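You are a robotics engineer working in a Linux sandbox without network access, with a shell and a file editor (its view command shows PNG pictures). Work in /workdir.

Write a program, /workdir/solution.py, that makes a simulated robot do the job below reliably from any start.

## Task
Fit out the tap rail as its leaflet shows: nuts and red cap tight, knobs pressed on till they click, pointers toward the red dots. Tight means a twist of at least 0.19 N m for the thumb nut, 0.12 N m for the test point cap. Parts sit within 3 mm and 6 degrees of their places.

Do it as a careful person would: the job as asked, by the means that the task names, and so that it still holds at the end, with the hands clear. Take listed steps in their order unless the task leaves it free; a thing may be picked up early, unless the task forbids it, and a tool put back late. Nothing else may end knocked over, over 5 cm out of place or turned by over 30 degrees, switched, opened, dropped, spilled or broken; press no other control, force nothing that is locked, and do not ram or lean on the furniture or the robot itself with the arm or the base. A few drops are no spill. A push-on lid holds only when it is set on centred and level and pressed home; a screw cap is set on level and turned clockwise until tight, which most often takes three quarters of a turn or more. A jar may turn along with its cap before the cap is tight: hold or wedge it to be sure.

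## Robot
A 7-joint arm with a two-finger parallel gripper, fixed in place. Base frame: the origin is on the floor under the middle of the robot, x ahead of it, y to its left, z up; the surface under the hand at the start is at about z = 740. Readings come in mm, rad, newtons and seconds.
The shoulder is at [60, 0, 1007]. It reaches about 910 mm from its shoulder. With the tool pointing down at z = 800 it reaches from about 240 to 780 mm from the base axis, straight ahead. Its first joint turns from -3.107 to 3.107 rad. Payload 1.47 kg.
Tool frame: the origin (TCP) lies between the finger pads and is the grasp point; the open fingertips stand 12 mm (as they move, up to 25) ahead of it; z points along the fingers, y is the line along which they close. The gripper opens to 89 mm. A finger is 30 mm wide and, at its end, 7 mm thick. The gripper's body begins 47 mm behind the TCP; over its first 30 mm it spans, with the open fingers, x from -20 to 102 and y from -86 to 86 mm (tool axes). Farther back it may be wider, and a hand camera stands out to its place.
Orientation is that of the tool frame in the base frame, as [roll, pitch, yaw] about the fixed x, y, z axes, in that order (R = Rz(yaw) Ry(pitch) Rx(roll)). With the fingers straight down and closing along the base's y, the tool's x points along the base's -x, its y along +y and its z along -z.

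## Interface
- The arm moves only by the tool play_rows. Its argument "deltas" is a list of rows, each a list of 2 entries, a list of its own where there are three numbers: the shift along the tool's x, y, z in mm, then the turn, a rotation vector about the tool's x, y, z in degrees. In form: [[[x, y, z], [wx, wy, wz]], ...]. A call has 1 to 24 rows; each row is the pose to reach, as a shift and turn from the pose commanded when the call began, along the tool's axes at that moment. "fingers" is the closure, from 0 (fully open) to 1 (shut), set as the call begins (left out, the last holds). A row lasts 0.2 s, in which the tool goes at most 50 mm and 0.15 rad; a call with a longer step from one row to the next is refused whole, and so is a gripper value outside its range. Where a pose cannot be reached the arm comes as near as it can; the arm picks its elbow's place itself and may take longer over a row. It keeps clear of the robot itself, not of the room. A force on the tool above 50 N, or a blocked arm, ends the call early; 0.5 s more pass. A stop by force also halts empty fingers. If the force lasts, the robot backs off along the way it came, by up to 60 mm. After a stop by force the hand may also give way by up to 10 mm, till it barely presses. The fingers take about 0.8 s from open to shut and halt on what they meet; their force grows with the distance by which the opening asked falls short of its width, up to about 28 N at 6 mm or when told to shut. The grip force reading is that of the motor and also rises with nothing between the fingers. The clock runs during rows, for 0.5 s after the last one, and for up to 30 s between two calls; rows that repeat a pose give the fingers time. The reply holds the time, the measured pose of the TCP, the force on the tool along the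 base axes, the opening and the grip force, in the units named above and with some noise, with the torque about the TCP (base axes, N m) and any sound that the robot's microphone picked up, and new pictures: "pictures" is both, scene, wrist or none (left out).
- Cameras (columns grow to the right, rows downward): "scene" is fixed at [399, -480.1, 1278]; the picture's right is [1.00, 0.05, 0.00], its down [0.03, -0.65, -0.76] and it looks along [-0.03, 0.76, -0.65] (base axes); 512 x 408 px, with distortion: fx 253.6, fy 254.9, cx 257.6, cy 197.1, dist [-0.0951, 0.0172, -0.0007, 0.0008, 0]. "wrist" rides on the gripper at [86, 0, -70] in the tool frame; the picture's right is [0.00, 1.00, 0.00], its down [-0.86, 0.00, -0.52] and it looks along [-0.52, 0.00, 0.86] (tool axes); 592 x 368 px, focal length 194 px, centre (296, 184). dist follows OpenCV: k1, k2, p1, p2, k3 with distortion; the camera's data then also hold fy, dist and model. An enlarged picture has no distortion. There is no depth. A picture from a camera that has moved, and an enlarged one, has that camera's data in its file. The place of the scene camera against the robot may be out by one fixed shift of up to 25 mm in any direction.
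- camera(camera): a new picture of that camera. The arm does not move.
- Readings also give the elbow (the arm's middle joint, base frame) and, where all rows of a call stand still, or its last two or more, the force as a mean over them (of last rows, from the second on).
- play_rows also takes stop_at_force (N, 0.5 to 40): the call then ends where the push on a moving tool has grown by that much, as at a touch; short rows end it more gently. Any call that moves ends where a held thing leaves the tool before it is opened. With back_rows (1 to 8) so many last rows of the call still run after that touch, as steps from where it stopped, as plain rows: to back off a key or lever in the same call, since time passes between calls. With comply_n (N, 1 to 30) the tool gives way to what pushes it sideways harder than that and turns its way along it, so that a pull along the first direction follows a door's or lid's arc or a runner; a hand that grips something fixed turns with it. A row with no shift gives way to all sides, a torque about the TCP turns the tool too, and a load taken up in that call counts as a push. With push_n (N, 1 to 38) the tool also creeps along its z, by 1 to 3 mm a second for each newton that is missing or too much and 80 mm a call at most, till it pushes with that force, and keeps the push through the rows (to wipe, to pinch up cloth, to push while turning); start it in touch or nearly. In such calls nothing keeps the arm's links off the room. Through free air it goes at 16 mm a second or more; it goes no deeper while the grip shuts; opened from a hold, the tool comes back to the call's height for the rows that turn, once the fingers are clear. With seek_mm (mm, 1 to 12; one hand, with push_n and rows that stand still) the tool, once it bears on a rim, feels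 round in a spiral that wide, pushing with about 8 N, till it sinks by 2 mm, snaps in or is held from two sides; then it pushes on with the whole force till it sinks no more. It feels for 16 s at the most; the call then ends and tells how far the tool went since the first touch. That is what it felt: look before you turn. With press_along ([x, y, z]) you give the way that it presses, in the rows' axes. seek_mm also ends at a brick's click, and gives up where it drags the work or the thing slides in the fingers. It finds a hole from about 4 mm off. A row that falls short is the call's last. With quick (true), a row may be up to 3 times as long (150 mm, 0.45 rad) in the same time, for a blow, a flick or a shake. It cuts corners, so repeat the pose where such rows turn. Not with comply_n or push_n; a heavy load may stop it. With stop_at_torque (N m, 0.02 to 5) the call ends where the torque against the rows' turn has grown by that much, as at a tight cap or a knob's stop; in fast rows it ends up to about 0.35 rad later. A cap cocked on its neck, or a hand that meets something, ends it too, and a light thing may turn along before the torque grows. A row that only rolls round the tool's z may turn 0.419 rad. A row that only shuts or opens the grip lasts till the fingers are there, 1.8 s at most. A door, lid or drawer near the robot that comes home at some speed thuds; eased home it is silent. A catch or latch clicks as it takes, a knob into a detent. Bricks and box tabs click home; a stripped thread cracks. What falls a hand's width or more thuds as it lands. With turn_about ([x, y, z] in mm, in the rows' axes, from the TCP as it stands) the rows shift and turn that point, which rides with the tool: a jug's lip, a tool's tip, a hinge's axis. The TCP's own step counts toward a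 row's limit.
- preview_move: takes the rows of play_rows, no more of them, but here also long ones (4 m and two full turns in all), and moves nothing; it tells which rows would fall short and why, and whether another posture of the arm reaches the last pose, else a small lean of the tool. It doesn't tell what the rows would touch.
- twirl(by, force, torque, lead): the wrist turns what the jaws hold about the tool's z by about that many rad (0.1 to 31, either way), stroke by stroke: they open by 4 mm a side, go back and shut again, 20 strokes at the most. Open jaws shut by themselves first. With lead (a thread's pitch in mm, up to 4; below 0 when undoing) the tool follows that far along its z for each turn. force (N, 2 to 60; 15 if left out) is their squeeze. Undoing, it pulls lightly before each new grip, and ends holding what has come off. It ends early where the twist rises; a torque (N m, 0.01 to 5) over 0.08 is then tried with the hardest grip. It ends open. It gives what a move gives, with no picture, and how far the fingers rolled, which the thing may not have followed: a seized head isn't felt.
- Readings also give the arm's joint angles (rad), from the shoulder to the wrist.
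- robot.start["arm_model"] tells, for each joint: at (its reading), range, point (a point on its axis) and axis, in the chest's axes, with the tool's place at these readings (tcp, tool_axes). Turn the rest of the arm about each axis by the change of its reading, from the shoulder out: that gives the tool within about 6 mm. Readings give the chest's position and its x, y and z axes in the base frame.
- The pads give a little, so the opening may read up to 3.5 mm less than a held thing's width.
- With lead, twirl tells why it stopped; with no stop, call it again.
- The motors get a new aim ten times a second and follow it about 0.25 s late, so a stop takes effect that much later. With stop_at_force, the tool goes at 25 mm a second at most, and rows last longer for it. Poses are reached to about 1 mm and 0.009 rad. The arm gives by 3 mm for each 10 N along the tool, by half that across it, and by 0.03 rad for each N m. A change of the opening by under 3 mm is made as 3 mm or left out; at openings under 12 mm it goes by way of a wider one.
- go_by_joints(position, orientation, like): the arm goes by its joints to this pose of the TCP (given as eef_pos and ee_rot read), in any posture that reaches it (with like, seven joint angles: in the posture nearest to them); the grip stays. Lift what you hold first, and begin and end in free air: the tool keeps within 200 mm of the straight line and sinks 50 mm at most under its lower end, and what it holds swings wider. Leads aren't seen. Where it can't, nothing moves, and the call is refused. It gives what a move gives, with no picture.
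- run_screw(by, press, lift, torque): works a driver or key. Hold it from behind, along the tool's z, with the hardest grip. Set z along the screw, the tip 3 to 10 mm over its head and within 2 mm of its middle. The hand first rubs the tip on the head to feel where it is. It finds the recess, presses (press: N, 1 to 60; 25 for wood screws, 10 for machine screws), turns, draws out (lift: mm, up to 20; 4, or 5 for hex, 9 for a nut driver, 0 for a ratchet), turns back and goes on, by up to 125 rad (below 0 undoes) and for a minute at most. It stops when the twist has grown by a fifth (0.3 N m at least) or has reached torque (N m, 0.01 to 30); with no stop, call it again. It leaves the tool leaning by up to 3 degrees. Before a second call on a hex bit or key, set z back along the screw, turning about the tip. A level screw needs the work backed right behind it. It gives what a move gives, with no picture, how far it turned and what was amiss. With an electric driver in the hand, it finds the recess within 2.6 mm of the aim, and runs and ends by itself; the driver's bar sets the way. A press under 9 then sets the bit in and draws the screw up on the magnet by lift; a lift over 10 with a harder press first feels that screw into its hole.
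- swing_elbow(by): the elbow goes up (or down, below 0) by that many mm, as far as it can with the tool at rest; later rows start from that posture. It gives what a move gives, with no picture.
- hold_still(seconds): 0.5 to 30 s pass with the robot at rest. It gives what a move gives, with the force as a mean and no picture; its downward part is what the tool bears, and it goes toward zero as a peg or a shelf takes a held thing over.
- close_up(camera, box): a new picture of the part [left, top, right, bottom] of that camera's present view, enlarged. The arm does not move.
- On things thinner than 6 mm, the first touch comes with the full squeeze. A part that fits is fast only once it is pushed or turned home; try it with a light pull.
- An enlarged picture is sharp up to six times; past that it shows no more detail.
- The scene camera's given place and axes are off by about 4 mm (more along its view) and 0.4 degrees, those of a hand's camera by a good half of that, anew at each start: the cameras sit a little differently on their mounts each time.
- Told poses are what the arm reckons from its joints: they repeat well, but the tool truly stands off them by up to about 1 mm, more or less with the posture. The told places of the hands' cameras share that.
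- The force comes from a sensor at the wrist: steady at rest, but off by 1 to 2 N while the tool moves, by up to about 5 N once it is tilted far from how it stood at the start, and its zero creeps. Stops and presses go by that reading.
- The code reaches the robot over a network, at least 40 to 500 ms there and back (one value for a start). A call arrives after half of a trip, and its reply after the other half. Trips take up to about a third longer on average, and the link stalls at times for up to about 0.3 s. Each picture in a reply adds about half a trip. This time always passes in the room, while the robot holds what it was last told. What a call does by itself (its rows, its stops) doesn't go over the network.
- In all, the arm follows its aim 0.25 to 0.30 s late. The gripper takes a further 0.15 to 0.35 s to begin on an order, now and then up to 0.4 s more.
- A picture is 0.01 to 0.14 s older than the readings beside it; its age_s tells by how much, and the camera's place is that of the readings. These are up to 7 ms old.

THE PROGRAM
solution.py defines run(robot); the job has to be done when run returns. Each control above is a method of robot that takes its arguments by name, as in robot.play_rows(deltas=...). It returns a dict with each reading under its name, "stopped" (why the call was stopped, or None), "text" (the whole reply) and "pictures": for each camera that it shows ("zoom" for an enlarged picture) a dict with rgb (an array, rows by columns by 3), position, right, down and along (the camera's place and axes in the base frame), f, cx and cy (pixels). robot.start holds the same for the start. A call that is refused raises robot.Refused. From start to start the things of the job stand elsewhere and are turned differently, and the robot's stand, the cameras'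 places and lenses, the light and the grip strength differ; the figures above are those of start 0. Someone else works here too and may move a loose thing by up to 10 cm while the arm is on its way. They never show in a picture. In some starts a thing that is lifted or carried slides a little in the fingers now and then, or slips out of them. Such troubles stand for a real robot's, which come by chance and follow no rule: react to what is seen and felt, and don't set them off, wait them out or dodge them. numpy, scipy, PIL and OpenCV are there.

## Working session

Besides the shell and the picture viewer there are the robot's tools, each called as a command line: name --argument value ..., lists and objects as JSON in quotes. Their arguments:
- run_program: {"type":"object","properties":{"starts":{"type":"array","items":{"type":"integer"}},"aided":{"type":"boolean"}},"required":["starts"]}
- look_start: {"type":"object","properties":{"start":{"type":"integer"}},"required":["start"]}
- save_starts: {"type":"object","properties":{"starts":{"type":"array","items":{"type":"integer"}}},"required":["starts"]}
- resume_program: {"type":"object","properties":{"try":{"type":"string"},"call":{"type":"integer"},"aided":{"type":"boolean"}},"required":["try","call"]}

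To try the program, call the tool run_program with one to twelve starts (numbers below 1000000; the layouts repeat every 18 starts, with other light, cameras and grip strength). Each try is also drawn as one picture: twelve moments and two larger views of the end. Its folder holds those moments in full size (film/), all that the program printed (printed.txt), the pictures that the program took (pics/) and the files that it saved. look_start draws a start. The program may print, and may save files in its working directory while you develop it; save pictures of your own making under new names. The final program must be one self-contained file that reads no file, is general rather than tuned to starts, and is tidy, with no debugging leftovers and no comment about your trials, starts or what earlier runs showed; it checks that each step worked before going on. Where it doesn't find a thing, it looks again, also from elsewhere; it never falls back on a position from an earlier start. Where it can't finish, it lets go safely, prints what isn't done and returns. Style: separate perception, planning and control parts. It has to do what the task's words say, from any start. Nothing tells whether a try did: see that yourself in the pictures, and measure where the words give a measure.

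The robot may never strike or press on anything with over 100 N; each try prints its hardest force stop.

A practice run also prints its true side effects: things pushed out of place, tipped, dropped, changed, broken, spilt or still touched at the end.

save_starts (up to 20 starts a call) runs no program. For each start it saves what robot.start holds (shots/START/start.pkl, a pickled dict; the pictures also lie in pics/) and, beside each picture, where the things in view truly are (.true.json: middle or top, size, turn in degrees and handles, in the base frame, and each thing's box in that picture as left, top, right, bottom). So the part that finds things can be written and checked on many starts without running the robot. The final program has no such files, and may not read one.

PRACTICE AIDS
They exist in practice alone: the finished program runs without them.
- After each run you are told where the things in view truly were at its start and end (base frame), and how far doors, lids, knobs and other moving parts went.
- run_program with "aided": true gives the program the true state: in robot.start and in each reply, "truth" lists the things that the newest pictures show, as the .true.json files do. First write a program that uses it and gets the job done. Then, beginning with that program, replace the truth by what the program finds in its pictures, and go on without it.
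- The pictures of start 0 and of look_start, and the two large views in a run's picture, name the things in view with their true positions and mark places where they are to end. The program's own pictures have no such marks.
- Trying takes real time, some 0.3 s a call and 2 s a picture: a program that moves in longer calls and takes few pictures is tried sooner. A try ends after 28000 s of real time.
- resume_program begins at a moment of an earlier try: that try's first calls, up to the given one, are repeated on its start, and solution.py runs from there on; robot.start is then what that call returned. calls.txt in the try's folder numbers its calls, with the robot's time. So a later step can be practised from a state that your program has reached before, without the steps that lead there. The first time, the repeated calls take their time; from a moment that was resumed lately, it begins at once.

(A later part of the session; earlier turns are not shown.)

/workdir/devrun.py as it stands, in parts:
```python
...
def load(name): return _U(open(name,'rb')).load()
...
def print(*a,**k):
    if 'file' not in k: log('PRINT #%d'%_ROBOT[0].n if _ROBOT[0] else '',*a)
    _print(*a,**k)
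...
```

run_program --starts '[72,73,74,75,76,77,78,79,80,81,82,83]'

```text
start 72: the program ran to its end; ended at 1487 s after 697 calls; force stops 0; side effects: none; picture: runs/053_start72/film.png
truly, at the start (base frame, mm): tap seal middle [527.0, 81.0, 744.0], turned 171.0 degrees; gas tap middle [403.0, 159.0, 776.0], turned 63.0 degrees; spark switch middle [693.0, -118.0, 746.0], turned -149.0 degrees; bezel middle [475.0, -59.0, 744.0], turned -173.0 degrees; tap seal middle [475.0, 177.0, 744.0], turned -173.0 degrees; gas tap middle [558.0, 279.0, 776.0], turned -160.0 degrees; spark switch middle [755.0, -148.0, 746.0], turned -118.0 degrees; bezel middle [507.0, 2.0, 744.0], turned -18.0 degrees; tap seal middle [412.0, 267.0, 744.0], turned 102.0 degrees; gas tap middle [702.0, 265.0, 776.0], turned -140.0 degrees; spark switch middle [407.0, 61.0, 746.0], turned -143.0 degrees; bezel middle [515.0, -194.0, 744.0], turned -81.0 degrees; control panel middle [713.0, 55.0, 745.0], turned -88.0 degrees; control knob middle [507.0, -288.0, 753.0], turned 78.0 degrees; control knob middle [704.0, -270.0, 753.0], turned -100.0 degrees; control knob middle [656.0, -210.0, 753.0], turned -20.0 degrees
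truly, at the end (base frame, mm): gas tap middle [607.0, 85.0, 818.0], turned -90.0 degrees; bezel middle [594.0, 15.0, 826.0], turned -123.0 degrees; gas tap middle [607.0, 15.0, 818.0], turned -89.0 degrees; bezel middle [594.0, -55.0, 826.0], turned -167.0 degrees; gas tap middle [607.0, -55.0, 818.0], turned -90.0 degrees; bezel middle [594.0, 85.0, 826.0], turned -10.0 degrees; control panel middle [593.0, 10.0, 816.0], turned -90.0 degrees; control knob middle [593.0, 85.0, 847.0], turned -93.0 degrees; control knob middle [593.0, 15.0, 847.0], turned -89.0 degrees; control knob middle [593.0, -55.0, 847.0], turned -90.0 degrees; thumb nut middle [593.0, 127.0, 829.0], turned 98.0 degrees; thumb nut middle [593.0, -107.0, 829.0], turned -23.0 degrees; test point cap middle [593.0, -163.0, 790.0], turned -175.0 degrees; tap rail leaflet middle [892.0, 60.0, 873.0], turned -90.0 degrees; tin leaflet middle [892.0, -360.0, 873.0], turned -90.0 degrees; orange t-shirt middle [651.0, -456.0, 773.0], its own corners (two of the hem, then the upper outer ends) [[570.0, -463.0, 741.0], [642.0, -450.0, 741.0], [696.0, -557.0, 741.0], [594.0, -380.0, 741.0]], the middle of its top edge [736.0, -478.0, 743.0], 21% lying open
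The tap rail is fitted out.

start 73: the program ran to its end; ended at 1772 s after 843 calls; force stops 0; side effects: none; picture: runs/053_start73/film.png
truly, at the start (base frame, mm): tap seal middle [413.0, 285.0, 744.0], turned -92.0 degrees; gas tap middle [484.0, 226.0, 776.0], turned -131.0 degrees; spark switch middle [738.0, -76.0, 746.0], turned 146.0 degrees; bezel middle [499.0, -33.0, 744.0], turned -5.0 degrees; tap seal middle [465.0, 111.0, 744.0], turned -131.0 degrees; gas tap middle [749.0, 307.0, 776.0], turned 142.0 degrees; spark switch middle [496.0, 59.0, 746.0], turned 133.0 degrees; bezel middle [496.0, -236.0, 744.0], turned 122.0 degrees; tap seal middle [522.0, 163.0, 744.0], turned 145.0 degrees; gas tap middle [562.0, 243.0, 776.0], turned -150.0 degrees; spark switch middle [683.0, -128.0, 746.0], turned 40.0 degrees; bezel middle [510.0, -145.0, 744.0], turned -92.0 degrees; control panel middle [725.0, 116.0, 745.0], turned -98.0 degrees; control knob middle [565.0, -236.0, 753.0], turned 90.0 degrees; control knob middle [633.0, -192.0, 753.0], turned -166.0 degrees; control knob middle [696.0, -249.0, 753.0], turned 41.0 degrees
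truly, at the end (base frame, mm): gas tap middle [608.0, 135.0, 818.0], turned -91.0 degrees; bezel middle [594.0, -5.0, 826.0], turned 4.0 degrees; gas tap middle [608.0, -5.0, 818.0], turned -91.0 degrees; bezel middle [594.0, 135.0, 826.0], turned 92.0 degrees; gas tap middle [608.0, 65.0, 818.0], turned -91.0 degrees; bezel middle [594.0, 65.0, 826.0], turned -64.0 degrees; control panel middle [593.0, 60.0, 816.0], turned -90.0 degrees; control knob middle [594.0, 65.0, 847.0], turned -92.0 degrees; control knob middle [594.0, 135.0, 847.0], turned -90.0 degrees; control knob middle [594.0, -5.0, 847.0], turned -91.0 degrees; thumb nut middle [593.0, 177.0, 829.0], turned -103.0 degrees; thumb nut middle [593.0, -57.0, 829.0], turned 167.0 degrees; test point cap middle [593.0, -113.0, 790.0], turned 87.0 degrees; tap rail leaflet middle [892.0, 110.0, 873.0], turned -90.0 degrees; tin leaflet middle [892.0, -310.0, 873.0], turned -90.0 degrees; orange t-shirt middle [651.0, -406.0, 773.0], its own corners (two of the hem, then the upper outer ends) [[570.0, -413.0, 741.0], [642.0, -401.0, 741.0], [696.0, -507.0, 741.0], [594.0, -331.0, 741.0]], the middle of its top edge [736.0, -429.0, 743.0], 21% lying open
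seal at x = 0 on the rail: it is not in its place
thumb nut at x = -112 on the rail: the arm did not arrive: stopped in row 8: the held thing left the tool; the commanded pose is now the measured one
thumb nut at x = 122 on the rail: the arm did not arrive: stopped in row 8: the held thing left the tool; the commanded pose is now the measured one
bezel at x = 0 on the rail: the bezel is not between the fingers
The tap rail is fitted out.

start 74: the program ran to its end; ended at 1652 s after 730 calls; force stops 0; side effects: none; picture: runs/053_start74/film.png
truly, at the start (base frame, mm): tap seal middle [300.0, -460.0, 744.0], turned 41.0 degrees; gas tap middle [401.0, -563.0, 776.0], turned 103.0 degrees; spark switch middle [172.0, -480.0, 746.0], turned -139.0 degrees; bezel middle [312.0, -398.0, 744.0], turned -104.0 degrees; tap seal middle [384.0, -333.0, 744.0], turned 32.0 degrees; gas tap middle [167.0, -346.0, 776.0], turned -49.0 degrees; spark switch middle [-47.0, -695.0, 746.0], turned 143.0 degrees; bezel middle [60.0, -420.0, 744.0], turned 165.0 degrees; tap seal middle [434.0, -635.0, 744.0], turned 168.0 degrees; gas tap middle [486.0, -396.0, 776.0], turned -40.0 degrees; spark switch middle [-126.0, -684.0, 746.0], turned 168.0 degrees; bezel middle [135.0, -417.0, 744.0], turned 84.0 degrees; control panel middle [202.0, -664.0, 745.0], turned 179.0 degrees; control knob middle [-116.0, -623.0, 753.0], turned -33.0 degrees; control knob middle [-147.0, -516.0, 753.0], turned 45.0 degrees; control knob middle [-35.0, -483.0, 753.0], turned 84.0 degrees
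truly, at the end (base frame, mm): gas tap middle [95.0, -557.0, 818.0], turned 180.0 degrees; bezel middle [94.0, -544.0, 826.0], turned -134.0 degrees; gas tap middle [165.0, -557.0, 818.0], turned 179.0 degrees; bezel middle [235.0, -544.0, 826.0], turned -155.0 degrees; gas tap middle [235.0, -557.0, 818.0], turned -180.0 degrees; bezel middle [165.0, -544.0, 826.0], turned 54.0 degrees; control panel middle [160.0, -543.0, 816.0], turned 180.0 degrees; control knob middle [165.0, -544.0, 847.0], turned 180.0 degrees; control knob middle [95.0, -543.0, 847.0], turned -178.0 degrees; control knob middle [235.0, -543.0, 847.0], turned -180.0 degrees; thumb nut middle [43.0, -543.0, 829.0], turned -144.0 degrees; thumb nut middle [277.0, -543.0, 829.0], turned -9.0 degrees; test point cap middle [-13.0, -543.0, 790.0], turned 159.0 degrees; tap rail leaflet middle [213.0, -828.0, 873.0], turned -179.0 degrees; tin leaflet middle [-210.0, -842.0, 873.0], turned 180.0 degrees; orange t-shirt middle [-306.0, -601.0, 773.0], its own corners (two of the hem, then the upper outer ends) [[-313.0, -520.0, 741.0], [-301.0, -592.0, 741.0], [-407.0, -646.0, 741.0], [-231.0, -544.0, 741.0]], the middle of its top edge [-329.0, -686.0, 743.0], 21% lying open
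The tap rail is fitted out.

start 75: the program ran to its end; ended at 2293 s after 888 calls; force stops 0; side effects: none; picture: runs/053_start75/film.png
truly, at the start (base frame, mm): tap seal middle [541.0, 147.0, 744.0], turned -170.0 degrees; gas tap middle [308.0, 187.0, 776.0], turned 110.0 degrees; spark switch middle [476.0, 82.0, 746.0], turned -179.0 degrees; bezel middle [386.0, 103.0, 744.0], turned 167.0 degrees; tap seal middle [521.0, 358.0, 744.0], turned 154.0 degrees; gas tap middle [533.0, 237.0, 776.0], turned 110.0 degrees; spark switch middle [614.0, -149.0, 746.0], turned 8.0 degrees; bezel middle [497.0, -58.0, 744.0], turned -111.0 degrees; tap seal middle [370.0, 228.0, 744.0], turned 55.0 degrees; gas tap middle [661.0, 376.0, 776.0], turned 47.0 degrees; spark switch middle [718.0, -61.0, 746.0], turned 58.0 degrees; bezel middle [446.0, 152.0, 744.0], turned 6.0 degrees; control panel middle [705.0, 147.0, 745.0], turned -86.0 degrees; control knob middle [673.0, -170.0, 753.0], turned 178.0 degrees; control knob middle [481.0, -147.0, 753.0], turned -33.0 degrees; control knob middle [748.0, -177.0, 753.0], turned 134.0 degrees
truly, at the end (base frame, mm): gas tap middle [607.0, 115.0, 818.0], turned -91.0 degrees; bezel middle [594.0, 185.0, 826.0], turned -173.0 degrees; gas tap middle [607.0, 185.0, 818.0], turned -90.0 degrees; bezel middle [594.0, 45.0, 826.0], turned -101.0 degrees; gas tap middle [608.0, 45.0, 818.0], turned -90.0 degrees; bezel middle [594.0, 115.0, 826.0], turned -5.0 degrees; control panel middle [593.0, 110.0, 816.0], turned -90.0 degrees; control knob middle [594.0, 45.0, 847.0], turned -92.0 degrees; control knob middle [593.0, 185.0, 847.0], turned -89.0 degrees; control knob middle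 [593.0, 115.0, 847.0], turned -91.0 degrees; thumb nut middle [593.0, 227.0, 829.0], turned -64.0 degrees; thumb nut middle [593.0, -7.0, 829.0], turned 84.0 degrees; test point cap middle [593.0, -63.0, 790.0], turned 166.0 degrees; tap rail leaflet middle [869.0, 210.0, 873.0], turned -88.0 degrees; tin leaflet middle [892.0, -260.0, 873.0], turned -90.0 degrees; orange t-shirt middle [651.0, -356.0, 773.0], its own corners (two of the hem, then the upper outer ends) [[570.0, -363.0, 741.0], [642.0, -350.0, 741.0], [696.0, -457.0, 741.0], [594.0, -280.0, 741.0]], the middle of its top edge [736.0, -378.0, 743.0], 21% lying open
thumb nut at x = -112 on the rail: the arm did not arrive: stopped in row 5: the held thing left the tool; the commanded pose is now the measured one
thumb nut at x = 122 on the rail: the arm did not arrive: stopped in row 3: the held thing left the tool; the commanded pose is now the measured one
The tap rail is fitted out.

start 76: the program ran to its end; ended at 1882 s after 862 calls; force stops 0; side effects: none; picture: runs/053_start76/film.png
truly, at the start (base frame, mm): tap seal middle [153.0, -454.0, 744.0], turned -87.0 degrees; gas tap middle [415.0, -393.0, 776.0], turned -67.0 degrees; spark switch middle [-12.0, -657.0, 746.0], turned 156.0 degrees; bezel middle [40.0, -405.0, 744.0], turned 127.0 degrees; tap seal middle [438.0, -733.0, 744.0], turned -61.0 degrees; gas tap middle [236.0, -484.0, 776.0], turned 39.0 degrees; spark switch middle [-66.0, -695.0, 746.0], turned 154.0 degrees; bezel middle [-23.0, -464.0, 744.0], turned 180.0 degrees; tap seal middle [372.0, -581.0, 744.0], turned -50.0 degrees; gas tap middle [276.0, -378.0, 776.0], turned 19.0 degrees; spark switch middle [-182.0, -413.0, 746.0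], turned -168.0 degrees; bezel middle [-85.0, -427.0, 744.0], turned -175.0 degrees; control panel middle [188.0, -660.0, 745.0], turned 173.0 degrees; control knob middle [120.0, -398.0, 753.0], turned -41.0 degrees; control knob middle [-154.0, -526.0, 753.0], turned -50.0 degrees; control knob middle [-170.0, -681.0, 753.0], turned -161.0 degrees
truly, at the end (base frame, mm): gas tap middle [185.0, -557.0, 818.0], turned 180.0 degrees; bezel middle [115.0, -544.0, 826.0], turned 137.0 degrees; gas tap middle [115.0, -558.0, 818.0], turned -180.0 degrees; bezel middle [185.0, -544.0, 826.0], turned 5.0 degrees; gas tap middle [45.0, -558.0, 818.0], turned 180.0 degrees; bezel middle [45.0, -544.0, 826.0], turned -155.0 degrees; control panel middle [110.0, -542.0, 816.0], turned 180.0 degrees; control knob middle [115.0, -544.0, 847.0], turned 178.0 degrees; control knob middle [185.0, -543.0, 847.0], turned -179.0 degrees; control knob middle [45.0, -544.0, 847.0], turned 176.0 degrees; thumb nut middle [227.0, -543.0, 829.0], turned -41.0 degrees; thumb nut middle [-7.0, -543.0, 829.0], turned 28.0 degrees; test point cap middle [-63.0, -543.0, 790.0], turned 51.0 degrees; tap rail leaflet middle [160.0, -842.0, 873.0], turned 180.0 degrees; tin leaflet middle [-260.0, -842.0, 873.0], turned 180.0 degrees; orange t-shirt middle [-356.0, -601.0, 773.0], its own corners (two of the hem, then the upper outer ends) [[-363.0, -520.0, 741.0], [-351.0, -592.0, 741.0], [-457.0, -646.0, 741.0], [-281.0, -544.0, 741.0]], the middle of its top edge [-379.0, -686.0, 743.0], 21% lying open
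spark switch at x = -70 on the rail: the arm did not arrive: stopped in row 4: the held thing left the tool; the commanded pose is now the measured one
knob at x = 0 on the rail: the arm did not arrive: stopped in row 6: the held thing left the tool; the commanded pose is now the measured one
knob at x = 70 on the rail: the arm did not arrive: stopped in row 12: the held thing left the tool; the commanded pose is now the measured one
The tap rail is fitted out.

start 77: the program ran to its end; ended at 1671 s after 796 calls; force stops 0; side effects: none; picture: runs/053_start77/film.png
truly, at the start (base frame, mm): tap seal middle [59.0, -481.0, 744.0], turned 90.0 degrees; gas tap middle [323.0, -501.0, 776.0], turned 120.0 degrees; spark switch middle [23.0, -695.0, 746.0], turned 89.0 degrees; bezel middle [148.0, -351.0, 744.0], turned -12.0 degrees; tap seal middle [172.0, -409.0, 744.0], turned 169.0 degrees; gas tap middle [409.0, -524.0, 776.0], turned -50.0 degrees; spark switch middle [9.0, -632.0, 746.0], turned 104.0 degrees; bezel middle [268.0, -416.0, 744.0], turned 127.0 degrees; tap seal middle [420.0, -654.0, 744.0], turned 64.0 degrees; gas tap middle [358.0, -439.0, 776.0], turned -83.0 degrees; spark switch middle [-132.0, -469.0, 746.0], turned 51.0 degrees; bezel middle [-102.0, -605.0, 744.0], turned -71.0 degrees; control panel middle [189.0, -682.0, 745.0], turned 180.0 degrees; control knob middle [-51.0, -460.0, 753.0], turned -102.0 degrees; control knob middle [-42.0, -707.0, 753.0], turned 113.0 degrees; control knob middle [108.0, -414.0, 753.0], turned -23.0 degrees
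truly, at the end (base frame, mm): gas tap middle [235.0, -558.0, 818.0], turned 179.0 degrees; bezel middle [165.0, -543.0, 826.0], turned -11.0 degrees; gas tap middle [95.0, -557.0, 818.0], turned -179.0 degrees; bezel middle [95.0, -543.0, 826.0], turned 97.0 degrees; gas tap middle [165.0, -557.0, 818.0], turned -180.0 degrees; bezel middle [235.0, -544.0, 826.0], turned -11.0 degrees; control panel middle [159.0, -543.0, 816.0], turned -180.0 degrees; control knob middle [235.0, -544.0, 847.0], turned -180.0 degrees; control knob middle [95.0, -543.0, 847.0], turned 178.0 degrees; control knob middle [165.0, -543.0, 847.0], turned -179.0 degrees; thumb nut middle [43.0, -543.0, 829.0], turned 133.0 degrees; thumb nut middle [277.0, -543.0, 829.0], turned -116.0 degrees; test point cap middle [-13.0, -543.0, 790.0], turned -102.0 degrees; tap rail leaflet middle [289.0, -845.0, 873.0], turned -180.0 degrees; tin leaflet middle [-210.0, -842.0, 873.0], turned 180.0 degrees; orange t-shirt middle [-306.0, -601.0, 773.0], its own corners (two of the hem, then the upper outer ends) [[-313.0, -520.0, 741.0], [-301.0, -592.0, 741.0], [-407.0, -646.0, 741.0], [-231.0, -544.0, 741.0]], the middle of its top edge [-329.0, -686.0, 743.0], 21% lying open
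knob at x = 0 on the rail: it does not point to its dot
knob at x = 70 on the rail: it does not point to its dot
The tap rail is fitted out.

start 78: the program ran to its end; ended at 1731 s after 740 calls; force stops 0; side effects: none; picture: runs/053_start78/film.png
truly, at the start (base frame, mm): tap seal middle [461.0, 118.0, 744.0], turned -40.0 degrees; gas tap middle [669.0, 201.0, 776.0], turned 100.0 degrees; spark switch middle [731.0, -125.0, 746.0], turned 113.0 degrees; bezel middle [361.0, 108.0, 744.0], turned -119.0 degrees; tap seal middle [750.0, 237.0, 744.0], turned -174.0 degrees; gas tap middle [607.0, 270.0, 776.0], turned -163.0 degrees; spark switch middle [536.0, 22.0, 746.0], turned 10.0 degrees; bezel middle [470.0, 219.0, 744.0], turned 28.0 degrees; tap seal middle [570.0, -62.0, 744.0], turned 6.0 degrees; gas tap middle [590.0, 127.0, 776.0], turned 167.0 degrees; spark switch middle [544.0, -237.0, 746.0], turned 6.0 degrees; bezel middle [422.0, -5.0, 744.0], turned 103.0 degrees; control panel middle [763.0, 55.0, 745.0], turned -88.0 degrees; control knob middle [628.0, -219.0, 753.0], turned 118.0 degrees; control knob middle [792.0, -169.0, 753.0], turned -92.0 degrees; control knob middle [794.0, -263.0, 753.0], turned -127.0 degrees
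truly, at the end (base frame, mm): gas tap middle [658.0, -55.0, 818.0], turned -90.0 degrees; bezel middle [644.0, 85.0, 826.0], turned -89.0 degrees; gas tap middle [657.0, 15.0, 818.0], turned -90.0 degrees; bezel middle [643.0, 15.0, 826.0], turned -2.0 degrees; gas tap middle [657.0, 85.0, 818.0], turned -90.0 degrees; bezel middle [644.0, -55.0, 826.0], turned 103.0 degrees; control panel middle [643.0, 10.0, 816.0], turned -90.0 degrees; control knob middle [643.0, 85.0, 847.0], turned -90.0 degrees; control knob middle [644.0, -55.0, 847.0], turned -90.0 degrees; control knob middle [643.0, 15.0, 847.0], turned -90.0 degrees; thumb nut middle [643.0, 127.0, 829.0], turned -106.0 degrees; thumb nut middle [643.0, -107.0, 829.0], turned 24.0 degrees; test point cap middle [643.0, -163.0, 790.0], turned 159.0 degrees; tap rail leaflet middle [942.0, 60.0, 873.0], turned -90.0 degrees; tin leaflet middle [942.0, -360.0, 873.0], turned -90.0 degrees; orange t-shirt middle [701.0, -456.0, 773.0], its own corners (two of the hem, then the upper outer ends) [[620.0, -463.0, 741.0], [692.0, -451.0, 741.0], [746.0, -557.0, 741.0], [644.0, -381.0, 741.0]], the middle of its top edge [786.0, -479.0, 743.0], 21% lying open
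The tap rail is fitted out.

start 79: the program ran to its end; ended at 1582 s after 769 calls; force stops 0; side effects: none; picture: runs/053_start79/film.png
truly, at the start (base frame, mm): tap seal middle [527.0, 218.0, 744.0], turned -36.0 degrees; gas tap middle [437.0, 68.0, 776.0], turned -128.0 degrees; spark switch middle [725.0, -121.0, 746.0], turned -91.0 degrees; bezel middle [627.0, -283.0, 744.0], turned -90.0 degrees; tap seal middle [465.0, 149.0, 744.0], turned 62.0 degrees; gas tap middle [452.0, 288.0, 776.0], turned 19.0 degrees; spark switch middle [759.0, -186.0, 746.0], turned 89.0 degrees; bezel middle [630.0, -210.0, 744.0], turned 162.0 degrees; tap seal middle [680.0, -108.0, 744.0], turned -20.0 degrees; gas tap middle [695.0, 280.0, 776.0], turned 115.0 degrees; spark switch middle [561.0, -280.0, 746.0], turned -64.0 degrees; bezel middle [500.0, -147.0, 744.0], turned -6.0 degrees; control panel middle [718.0, 55.0, 745.0], turned -88.0 degrees; control knob middle [528.0, -46.0, 753.0], turned -40.0 degrees; control knob middle [696.0, -190.0, 753.0], turned -58.0 degrees; control knob middle [743.0, -257.0, 753.0], turned -135.0 degrees
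truly, at the end (base frame, mm): gas tap middle [607.0, 85.0, 818.0], turned -89.0 degrees; bezel middle [594.0, 86.0, 826.0], turned 61.0 degrees; gas tap middle [608.0, -55.0, 818.0], turned -90.0 degrees; bezel middle [594.0, 16.0, 826.0], turned -118.0 degrees; gas tap middle [608.0, 16.0, 818.0], turned -89.0 degrees; bezel middle [594.0, -55.0, 826.0], turned 14.0 degrees; control panel middle [593.0, 10.0, 816.0], turned -90.0 degrees; control knob middle [594.0, 85.0, 847.0], turned -91.0 degrees; control knob middle [594.0, 15.0, 847.0], turned -90.0 degrees; control knob middle [594.0, -55.0, 847.0], turned -92.0 degrees; thumb nut middle [593.0, 127.0, 829.0], turned -178.0 degrees; thumb nut middle [593.0, -107.0, 829.0], turned 155.0 degrees; test point cap middle [593.0, -163.0, 790.0], turned -2.0 degrees; tap rail leaflet middle [893.0, 129.0, 873.0], turned -91.0 degrees; tin leaflet middle [892.0, -360.0, 873.0], turned -90.0 degrees; orange t-shirt middle [651.0, -456.0, 773.0], its own corners (two of the hem, then the upper outer ends) [[570.0, -463.0, 741.0], [642.0, -450.0, 741.0], [696.0, -557.0, 741.0], [594.0, -380.0, 741.0]], the middle of its top edge [736.0, -478.0, 743.0], 21% lying open
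seal at x = 70 on the rail: the fingers met something over the seal
The tap rail is fitted out.

start 80: the program ran to its end; ended at 1639 s after 749 calls; force stops 0; side effects: none; picture: runs/053_start80/film.png
truly, at the start (base frame, mm): tap seal middle [410.0, 372.0, 744.0], turned -142.0 degrees; gas tap middle [510.0, -9.0, 776.0], turned 153.0 degrees; spark switch middle [707.0, -63.0, 746.0], turned -176.0 degrees; bezel middle [510.0, 201.0, 744.0], turned -49.0 degrees; tap seal middle [404.0, 37.0, 744.0], turned -97.0 degrees; gas tap middle [613.0, 322.0, 776.0], turned -66.0 degrees; spark switch middle [751.0, -127.0, 746.0], turned 54.0 degrees; bezel middle [514.0, -76.0, 744.0], turned -86.0 degrees; tap seal middle [441.0, 309.0, 744.0], turned -81.0 degrees; gas tap middle [391.0, 209.0, 776.0], turned -77.0 degrees; spark switch middle [467.0, -222.0, 746.0], turned 95.0 degrees; bezel middle [509.0, -151.0, 744.0], turned -86.0 degrees; control panel middle [713.0, 115.0, 745.0], turned -88.0 degrees; control knob middle [560.0, -211.0, 753.0], turned -93.0 degrees; control knob middle [649.0, -233.0, 753.0], turned -126.0 degrees; control knob middle [758.0, -230.0, 753.0], turned 73.0 degrees
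truly, at the end (base frame, mm): gas tap middle [607.0, 135.0, 818.0], turned -90.0 degrees; bezel middle [593.0, 135.0, 826.0], turned -19.0 degrees; gas tap middle [608.0, -5.0, 818.0], turned -90.0 degrees; bezel middle [594.0, 65.0, 826.0], turned 63.0 degrees; gas tap middle [607.0, 65.0, 818.0], turned -90.0 degrees; bezel middle [594.0, -5.0, 826.0], turned -66.0 degrees; control panel middle [594.0, 59.0, 816.0], turned -90.0 degrees; control knob middle [593.0, 135.0, 847.0], turned -90.0 degrees; control knob middle [593.0, 65.0, 847.0], turned -90.0 degrees; control knob middle [594.0, -5.0, 847.0], turned -88.0 degrees; thumb nut middle [593.0, -57.0, 829.0], turned -86.0 degrees; thumb nut middle [593.0, 177.0, 829.0], turned -41.0 degrees; test point cap middle [593.0, -113.0, 790.0], turned 114.0 degrees; tap rail leaflet middle [892.0, 110.0, 873.0], turned -90.0 degrees; tin leaflet middle [892.0, -310.0, 873.0], turned -90.0 degrees; orange t-shirt middle [651.0, -406.0, 773.0], its own corners (two of the hem, then the upper outer ends) [[570.0, -413.0, 741.0], [642.0, -400.0, 741.0], [696.0, -507.0, 741.0], [594.0, -330.0, 741.0]], the middle of its top edge [736.0, -428.0, 743.0], 21% lying open
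The tap rail is fitted out.

start 81: the program ran to its end; ended at 1662 s after 723 calls; force stops 0; side effects: none; picture: runs/053_start81/film.png
truly, at the start (base frame, mm): tap seal middle [495.0, 97.0, 744.0], turned -111.0 degrees; gas tap middle [533.0, 300.0, 776.0], turned -96.0 degrees; spark switch middle [449.0, 48.0, 746.0], turned 156.0 degrees; bezel middle [513.0, -22.0, 744.0], turned -1.0 degrees; tap seal middle [408.0, 257.0, 744.0], turned -120.0 degrees; gas tap middle [619.0, 296.0, 776.0], turned -72.0 degrees; spark switch middle [708.0, -132.0, 746.0], turned -95.0 degrees; bezel middle [503.0, -78.0, 744.0], turned -90.0 degrees; tap seal middle [496.0, 29.0, 744.0], turned -27.0 degrees; gas tap middle [486.0, 202.0, 776.0], turned 171.0 degrees; spark switch middle [590.0, -180.0, 746.0], turned -69.0 degrees; bezel middle [488.0, -155.0, 744.0], turned 139.0 degrees; control panel middle [726.0, 93.0, 745.0], turned -91.0 degrees; control knob middle [558.0, -244.0, 753.0], turned 165.0 degrees; control knob middle [714.0, -80.0, 753.0], turned 173.0 degrees; control knob middle [725.0, -209.0, 753.0], turned 152.0 degrees
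truly, at the end (base frame, mm): gas tap middle [608.0, 65.0, 818.0], turned -89.0 degrees; bezel middle [594.0, 65.0, 826.0], turned 159.0 degrees; gas tap middle [608.0, -5.0, 818.0], turned -89.0 degrees; bezel middle [594.0, -5.0, 826.0], turned -71.0 degrees; gas tap middle [607.0, 135.0, 818.0], turned -90.0 degrees; bezel middle [594.0, 135.0, 826.0], turned -150.0 degrees; control panel middle [594.0, 61.0, 816.0], turned -90.0 degrees; control knob middle [594.0, -5.0, 847.0], turned -94.0 degrees; control knob middle [594.0, 65.0, 847.0], turned -90.0 degrees; control knob middle [593.0, 135.0, 847.0], turned -91.0 degrees; thumb nut middle [593.0, 177.0, 829.0], turned -74.0 degrees; thumb nut middle [593.0, -57.0, 829.0], turned -170.0 degrees; test point cap middle [593.0, -113.0, 790.0], turned 81.0 degrees; tap rail leaflet middle [880.0, 161.0, 873.0], turned -93.0 degrees; tin leaflet middle [892.0, -310.0, 873.0], turned -90.0 degrees; orange t-shirt middle [651.0, -406.0, 773.0], its own corners (two of the hem, then the upper outer ends) [[570.0, -413.0, 741.0], [642.0, -400.0, 741.0], [696.0, -507.0, 741.0], [594.0, -330.0, 741.0]], the middle of its top edge [736.0, -428.0, 743.0], 21% lying open
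red cap at x = 178 on the rail: the red cap is not between the fingers
knob at x = 70 on the rail: it is not in its place
The tap rail is fitted out.

start 82: the program ran to its end; ended at 1552 s after 690 calls; force stops 0; side effects: none; picture: runs/053_start82/film.png
truly, at the start (base frame, mm): tap seal middle [488.0, 402.0, 744.0], turned 69.0 degrees; gas tap middle [518.0, 323.0, 776.0], turned 167.0 degrees; spark switch middle [718.0, -14.0, 746.0], turned -105.0 degrees; bezel middle [524.0, 146.0, 744.0], turned 159.0 degrees; tap seal middle [396.0, 213.0, 744.0], turned -123.0 degrees; gas tap middle [468.0, 11.0, 776.0], turned -132.0 degrees; spark switch middle [663.0, -175.0, 746.0], turned 10.0 degrees; bezel middle [529.0, 82.0, 744.0], turned -89.0 degrees; tap seal middle [423.0, 320.0, 744.0], turned -159.0 degrees; gas tap middle [617.0, 355.0, 776.0], turned -12.0 degrees; spark switch middle [550.0, -169.0, 746.0], turned 96.0 degrees; bezel middle [480.0, -71.0, 744.0], turned -67.0 degrees; control panel middle [728.0, 177.0, 745.0], turned -97.0 degrees; control knob middle [562.0, -111.0, 753.0], turned 0.0 degrees; control knob middle [687.0, -70.0, 753.0], turned 87.0 degrees; control knob middle [753.0, -108.0, 753.0], turned -109.0 degrees
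truly, at the end (base frame, mm): gas tap middle [607.0, 186.0, 818.0], turned -89.0 degrees; bezel middle [594.0, 185.0, 826.0], turned 30.0 degrees; gas tap middle [607.0, 115.0, 818.0], turned -90.0 degrees; bezel middle [594.0, 115.0, 826.0], turned 112.0 degrees; gas tap middle [607.0, 45.0, 818.0], turned -90.0 degrees; bezel middle [594.0, 46.0, 826.0], turned -57.0 degrees; control panel middle [593.0, 110.0, 816.0], turned -90.0 degrees; control knob middle [593.0, 115.0, 847.0], turned -91.0 degrees; control knob middle [593.0, 185.0, 847.0], turned -90.0 degrees; control knob middle [593.0, 45.0, 847.0], turned -92.0 degrees; thumb nut middle [593.0, -7.0, 829.0], turned 88.0 degrees; test point cap middle [593.0, -63.0, 790.0], turned -76.0 degrees; tap rail leaflet middle [892.0, 160.0, 873.0], turned -90.0 degrees; tin leaflet middle [892.0, -260.0, 873.0], turned -90.0 degrees; orange t-shirt middle [651.0, -356.0, 773.0], its own corners (two of the hem, then the upper outer ends) [[570.0, -363.0, 741.0], [642.0, -350.0, 741.0], [696.0, -457.0, 741.0], [594.0, -280.0, 741.0]], the middle of its top edge [736.0, -378.0, 743.0], 21% lying open
The tap rail is fitted out.

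start 83: the program ran to its end; ended at 1537 s after 737 calls; force stops 0; side effects: none; picture: runs/053_start83/film.png
truly, at the start (base frame, mm): tap seal middle [762.0, 348.0, 744.0], turned 77.0 degrees; gas tap middle [672.0, 388.0, 776.0], turned 126.0 degrees; spark switch middle [697.0, 216.0, 746.0], turned -147.0 degrees; bezel middle [516.0, 85.0, 744.0], turned 91.0 degrees; tap seal middle [692.0, 285.0, 744.0], turned 91.0 degrees; gas tap middle [399.0, 381.0, 776.0], turned -11.0 degrees; spark switch middle [741.0, -132.0, 746.0], turned -85.0 degrees; bezel middle [516.0, 2.0, 744.0], turned -84.0 degrees; tap seal middle [605.0, 375.0, 744.0], turned -176.0 degrees; gas tap middle [490.0, 363.0, 776.0], turned 174.0 degrees; spark switch middle [583.0, -102.0, 746.0], turned 169.0 degrees; bezel middle [506.0, -118.0, 744.0], turned 146.0 degrees; control panel middle [370.0, 200.0, 745.0], turned 118.0 degrees; control knob middle [681.0, 34.0, 753.0], turned -96.0 degrees; control knob middle [649.0, -85.0, 753.0], turned 49.0 degrees; control knob middle [728.0, -37.0, 753.0], turned -101.0 degrees
truly, at the end (base frame, mm): gas tap middle [607.0, 95.0, 818.0], turned -90.0 degrees; bezel middle [594.0, 165.0, 826.0], turned -49.0 degrees; gas tap middle [607.0, 165.0, 818.0], turned -91.0 degrees; bezel middle [594.0, 235.0, 826.0], turned -34.0 degrees; gas tap middle [607.0, 235.0, 818.0], turned -90.0 degrees; bezel middle [594.0, 95.0, 826.0], turned -145.0 degrees; control panel middle [593.0, 160.0, 816.0], turned -90.0 degrees; control knob middle [593.0, 235.0, 847.0], turned -93.0 degrees; control knob middle [593.0, 165.0, 847.0], turned -91.0 degrees; control knob middle [593.0, 95.0, 847.0], turned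 -90.0 degrees; thumb nut middle [593.0, 277.0, 829.0], turned -20.0 degrees; thumb nut middle [593.0, 43.0, 829.0], turned 108.0 degrees; test point cap middle [593.0, -13.0, 790.0], turned -174.0 degrees; tap rail leaflet middle [891.0, 213.0, 873.0], turned -91.0 degrees; tin leaflet middle [892.0, -210.0, 873.0], turned -90.0 degrees; orange t-shirt middle [651.0, -306.0, 773.0], its own corners (two of the hem, then the upper outer ends) [[570.0, -313.0, 741.0], [642.0, -300.0, 741.0], [696.0, -407.0, 741.0], [594.0, -230.0, 741.0]], the middle of its top edge [736.0, -328.0, 743.0], 21% lying open
The tap rail is fitted out.
```

```bash
cd /workdir; ls runs/053_start82 runs/053_start82/film; ls shots | tr '\n' ' '; for s in 2 3 5 7 9 11; do echo "layout $s"; grep -h -o '"name": *"tap rail leaflet"[^}]*' shots/$s/pics/*.true.json 2>/dev/null | head -1 | cut -c1-200; done; python3 - <<'EOF'
import json,glob
for s in (2,3,5,7,9,11):
    for f in glob.glob(f'/workdir/shots/{s}/pics/*.true.json'):
        d=json.load(open(f))
        things=d if isinstance(d,list) else d.get('things',d)
        for t in things:
            if 'leaflet' in json.dumps(t): print(s,f.split('/')[-1],json.dumps(t)[:160])
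EOF
```

```text
runs/053_start82:
calls.txt
film
film.png
pics
printed.txt
solution.py

runs/053_start82/film:
00_0s.png
01_38s.png
02_69s.png
03_151s.png
04_253s.png
05_355s.png
06_438s.png
07_606s.png
08_751s.png
09_1158s.png
10_1354s.png
11_1552s.png
0 1 10 11 12 13 14 15 16 17 18 19 2 20 21 22 23 24 25 26 27 28 29 3 30 31 32 33 34 35 36 37 38 39 4 40 41 42 43 44 45 46 47 48 49 5 50 51 52 53 54 55 6 7 8 9 layout 2
layout 3
layout 5
layout 7
layout 9
layout 11
```

View /workdir/runs/053_start82/film.png

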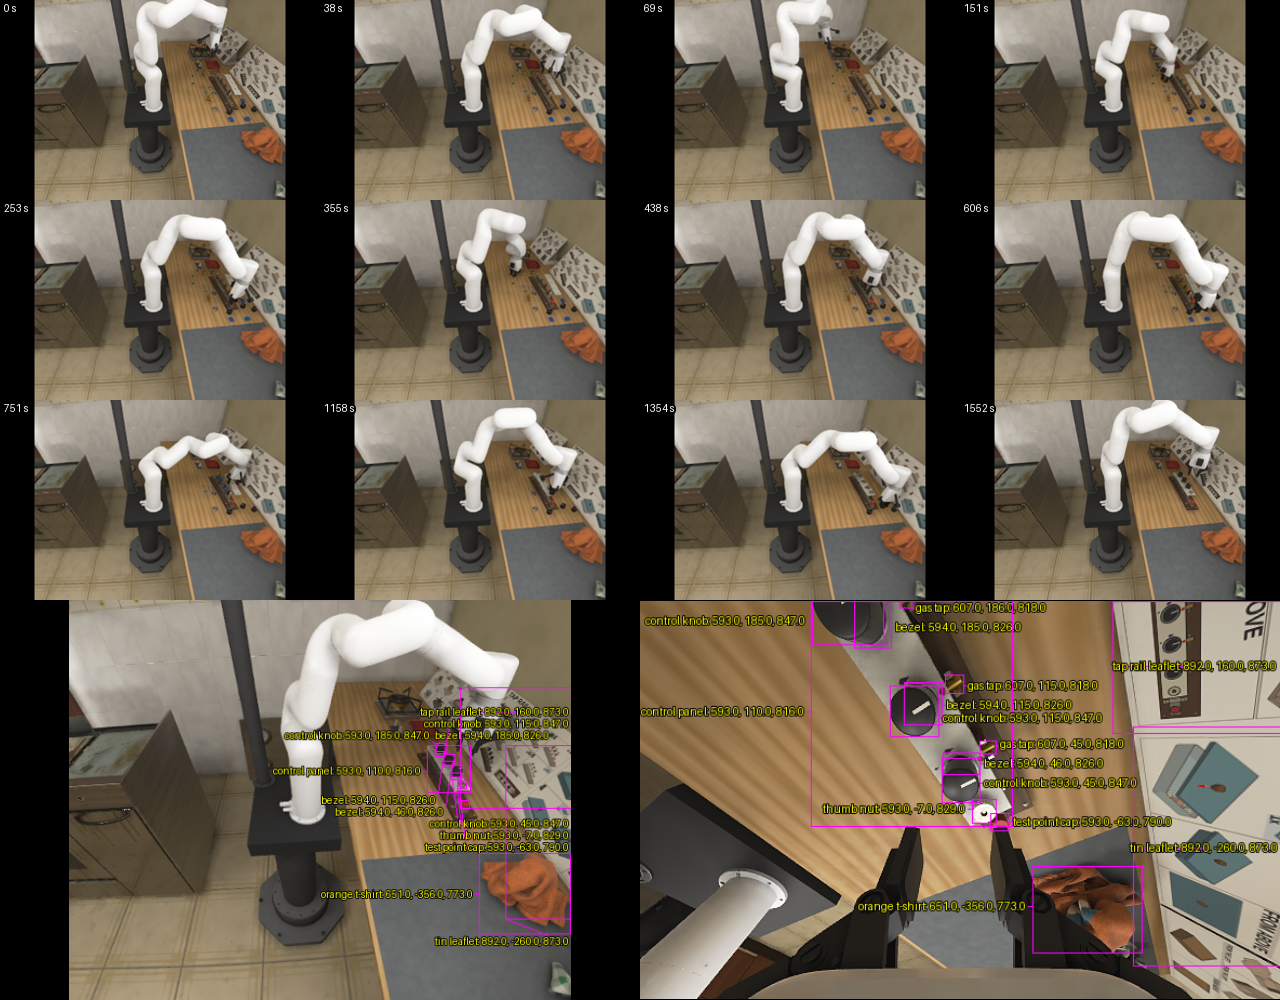

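```bash
cd /workdir; ls runs/053_start82/pics | tail -30 | tr '\n' ' '; ls runs/053_start82/pics | wc -l; grep -n -i "twirl" runs/053_start82/calls.txt | head -20; cat > tmp/t.py <<'EOF'
import cv2,glob,numpy as np
rows=[]
for s in (74,75,77,79,81,83):
    f=sorted(glob.glob(f'/workdir/runs/053_start{s}/film/*.png'))
    a,b=cv2.imread(f[0]),cv2.imread(f[-1])
    d=cv2.absdiff(a,b)
    r=np.hstack([a,b,np.clip(d.astype(int)*3,0,255).astype(np.uint8)])
    r=cv2.resize(r,(960,int(r.shape[0]*960/r.shape[1])),interpolation=cv2.INTER_AREA)
    cv2.putText(r,str(s),(5,20),0,0.7,(0,255,255),2)
    rows.append(r)
cv2.imwrite('/workdir/tmp/a.png',np.hstack([np.vstack(rows[:3]),np.vstack(rows[3:])]))
EOF
./py tmp/t.py
```

```text
634_zoom.json 634_zoom.png 642_zoom.json 642_zoom.png 657_zoom.json 657_zoom.png 662_zoom.json 662_zoom.png 666_zoom.json 666_zoom.png 674_zoom.json 674_zoom.png 677_zoom.json 677_zoom.png 685_zoom.json 685_zoom.png 699_zoom.json 699_zoom.png 703_zoom.json 703_zoom.png 706_zoom.json 706_zoom.png 714_zoom.json 714_zoom.png 717_zoom.json 717_zoom.png 725_zoom.json 725_zoom.png 740_zoom.json 740_zoom.png 234
93:93 252.6 s twirl
436:436 885.2 s twirl
437:437 948.0 s twirl
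438:438 972.2 s twirl
477:477 1096.2 s twirl
478:478 1157.8 s twirl
479:479 1182.5 s twirl
```

View /workdir/tmp/a.png

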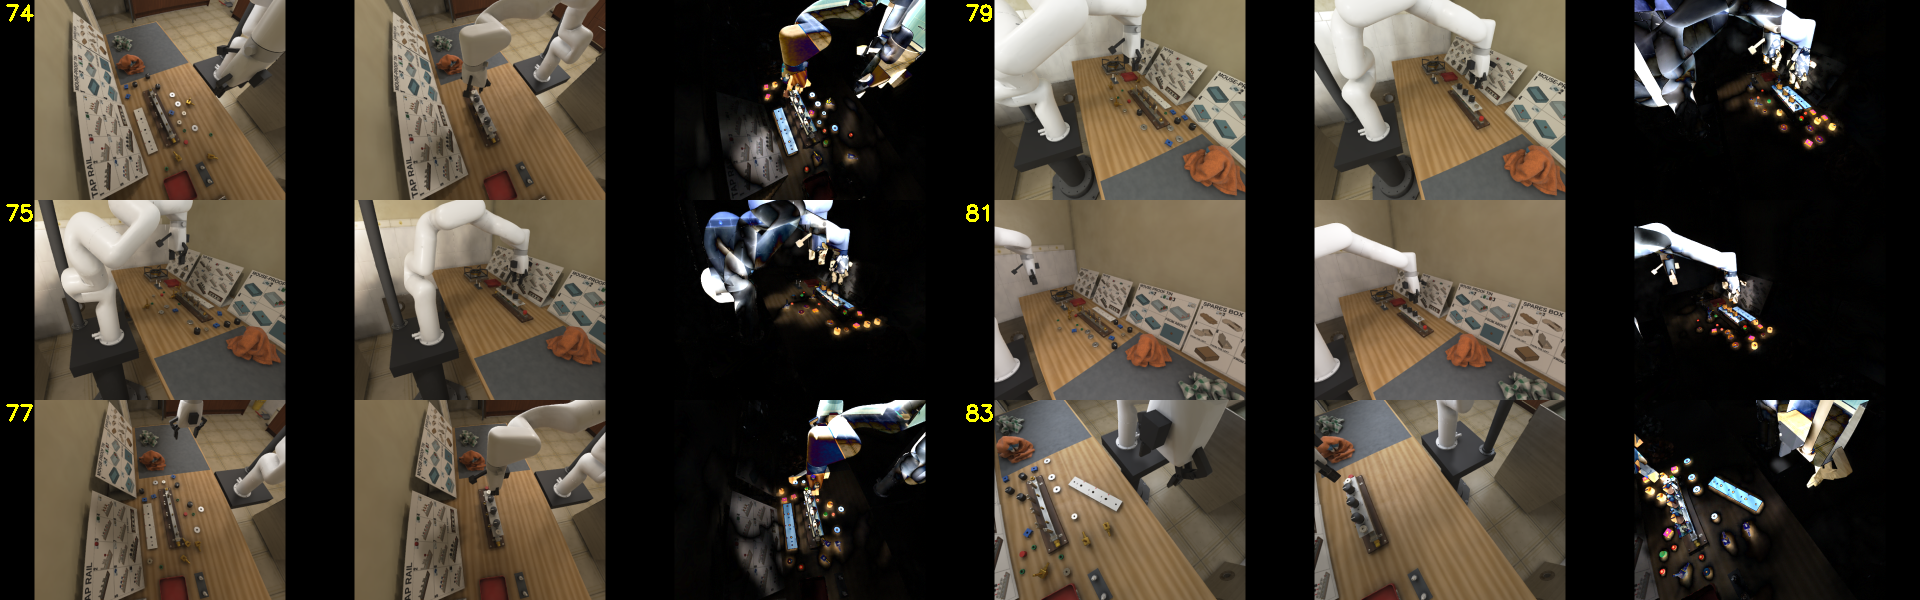

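```bash
cd /workdir; ls runs/053_start82/pics/*.png | sed 's/.*\///; s/_zoom.png//' | tr '\n' ' '; cat > tmp/t.py <<'EOF'
import cv2,glob,numpy as np
fs=[f for f in sorted(glob.glob('/workdir/runs/053_start82/pics/*zoom.png')) if 395<=int(f.split('/')[-1][:3])<=560][:16]
ims=[]
for f in fs:
    i=cv2.resize(cv2.imread(f),(444,276),interpolation=cv2.INTER_AREA); cv2.putText(i,f.split('/')[-1][:3],(5,20),0,0.7,(0,255,255),2); ims.append(i)
while len(ims)%4: ims.append(ims[0]*0)
cv2.imwrite('/workdir/tmp/a.png',np.vstack([np.hstack(ims[i:i+4]) for i in range(0,len(ims),4)]))
EOF
./py tmp/t.py
```

```text
000_scene.png 000_wrist.png 004 008 011 015 018 022 026 029 033 036 041 045 048 052 055 059 065 069 086 090 098 101 127 133 137 144 148 176 180 184 191 194 220 225 228 235 238 264 268 272 279 282 291 296 299 306 311 319 323 327 335 338 346 352 355 362 365 374 379 382 390 393 401 405 408 416 419 427 431 435 442 450 454 457 465 468 493 498 502 509 512 537 542 545 553 556 564 568 571 578 581 590 594 597 604 607 615 619 622 631 634 642 657 662 666 674 677 685 699 703 706 714 717 725 740 
```

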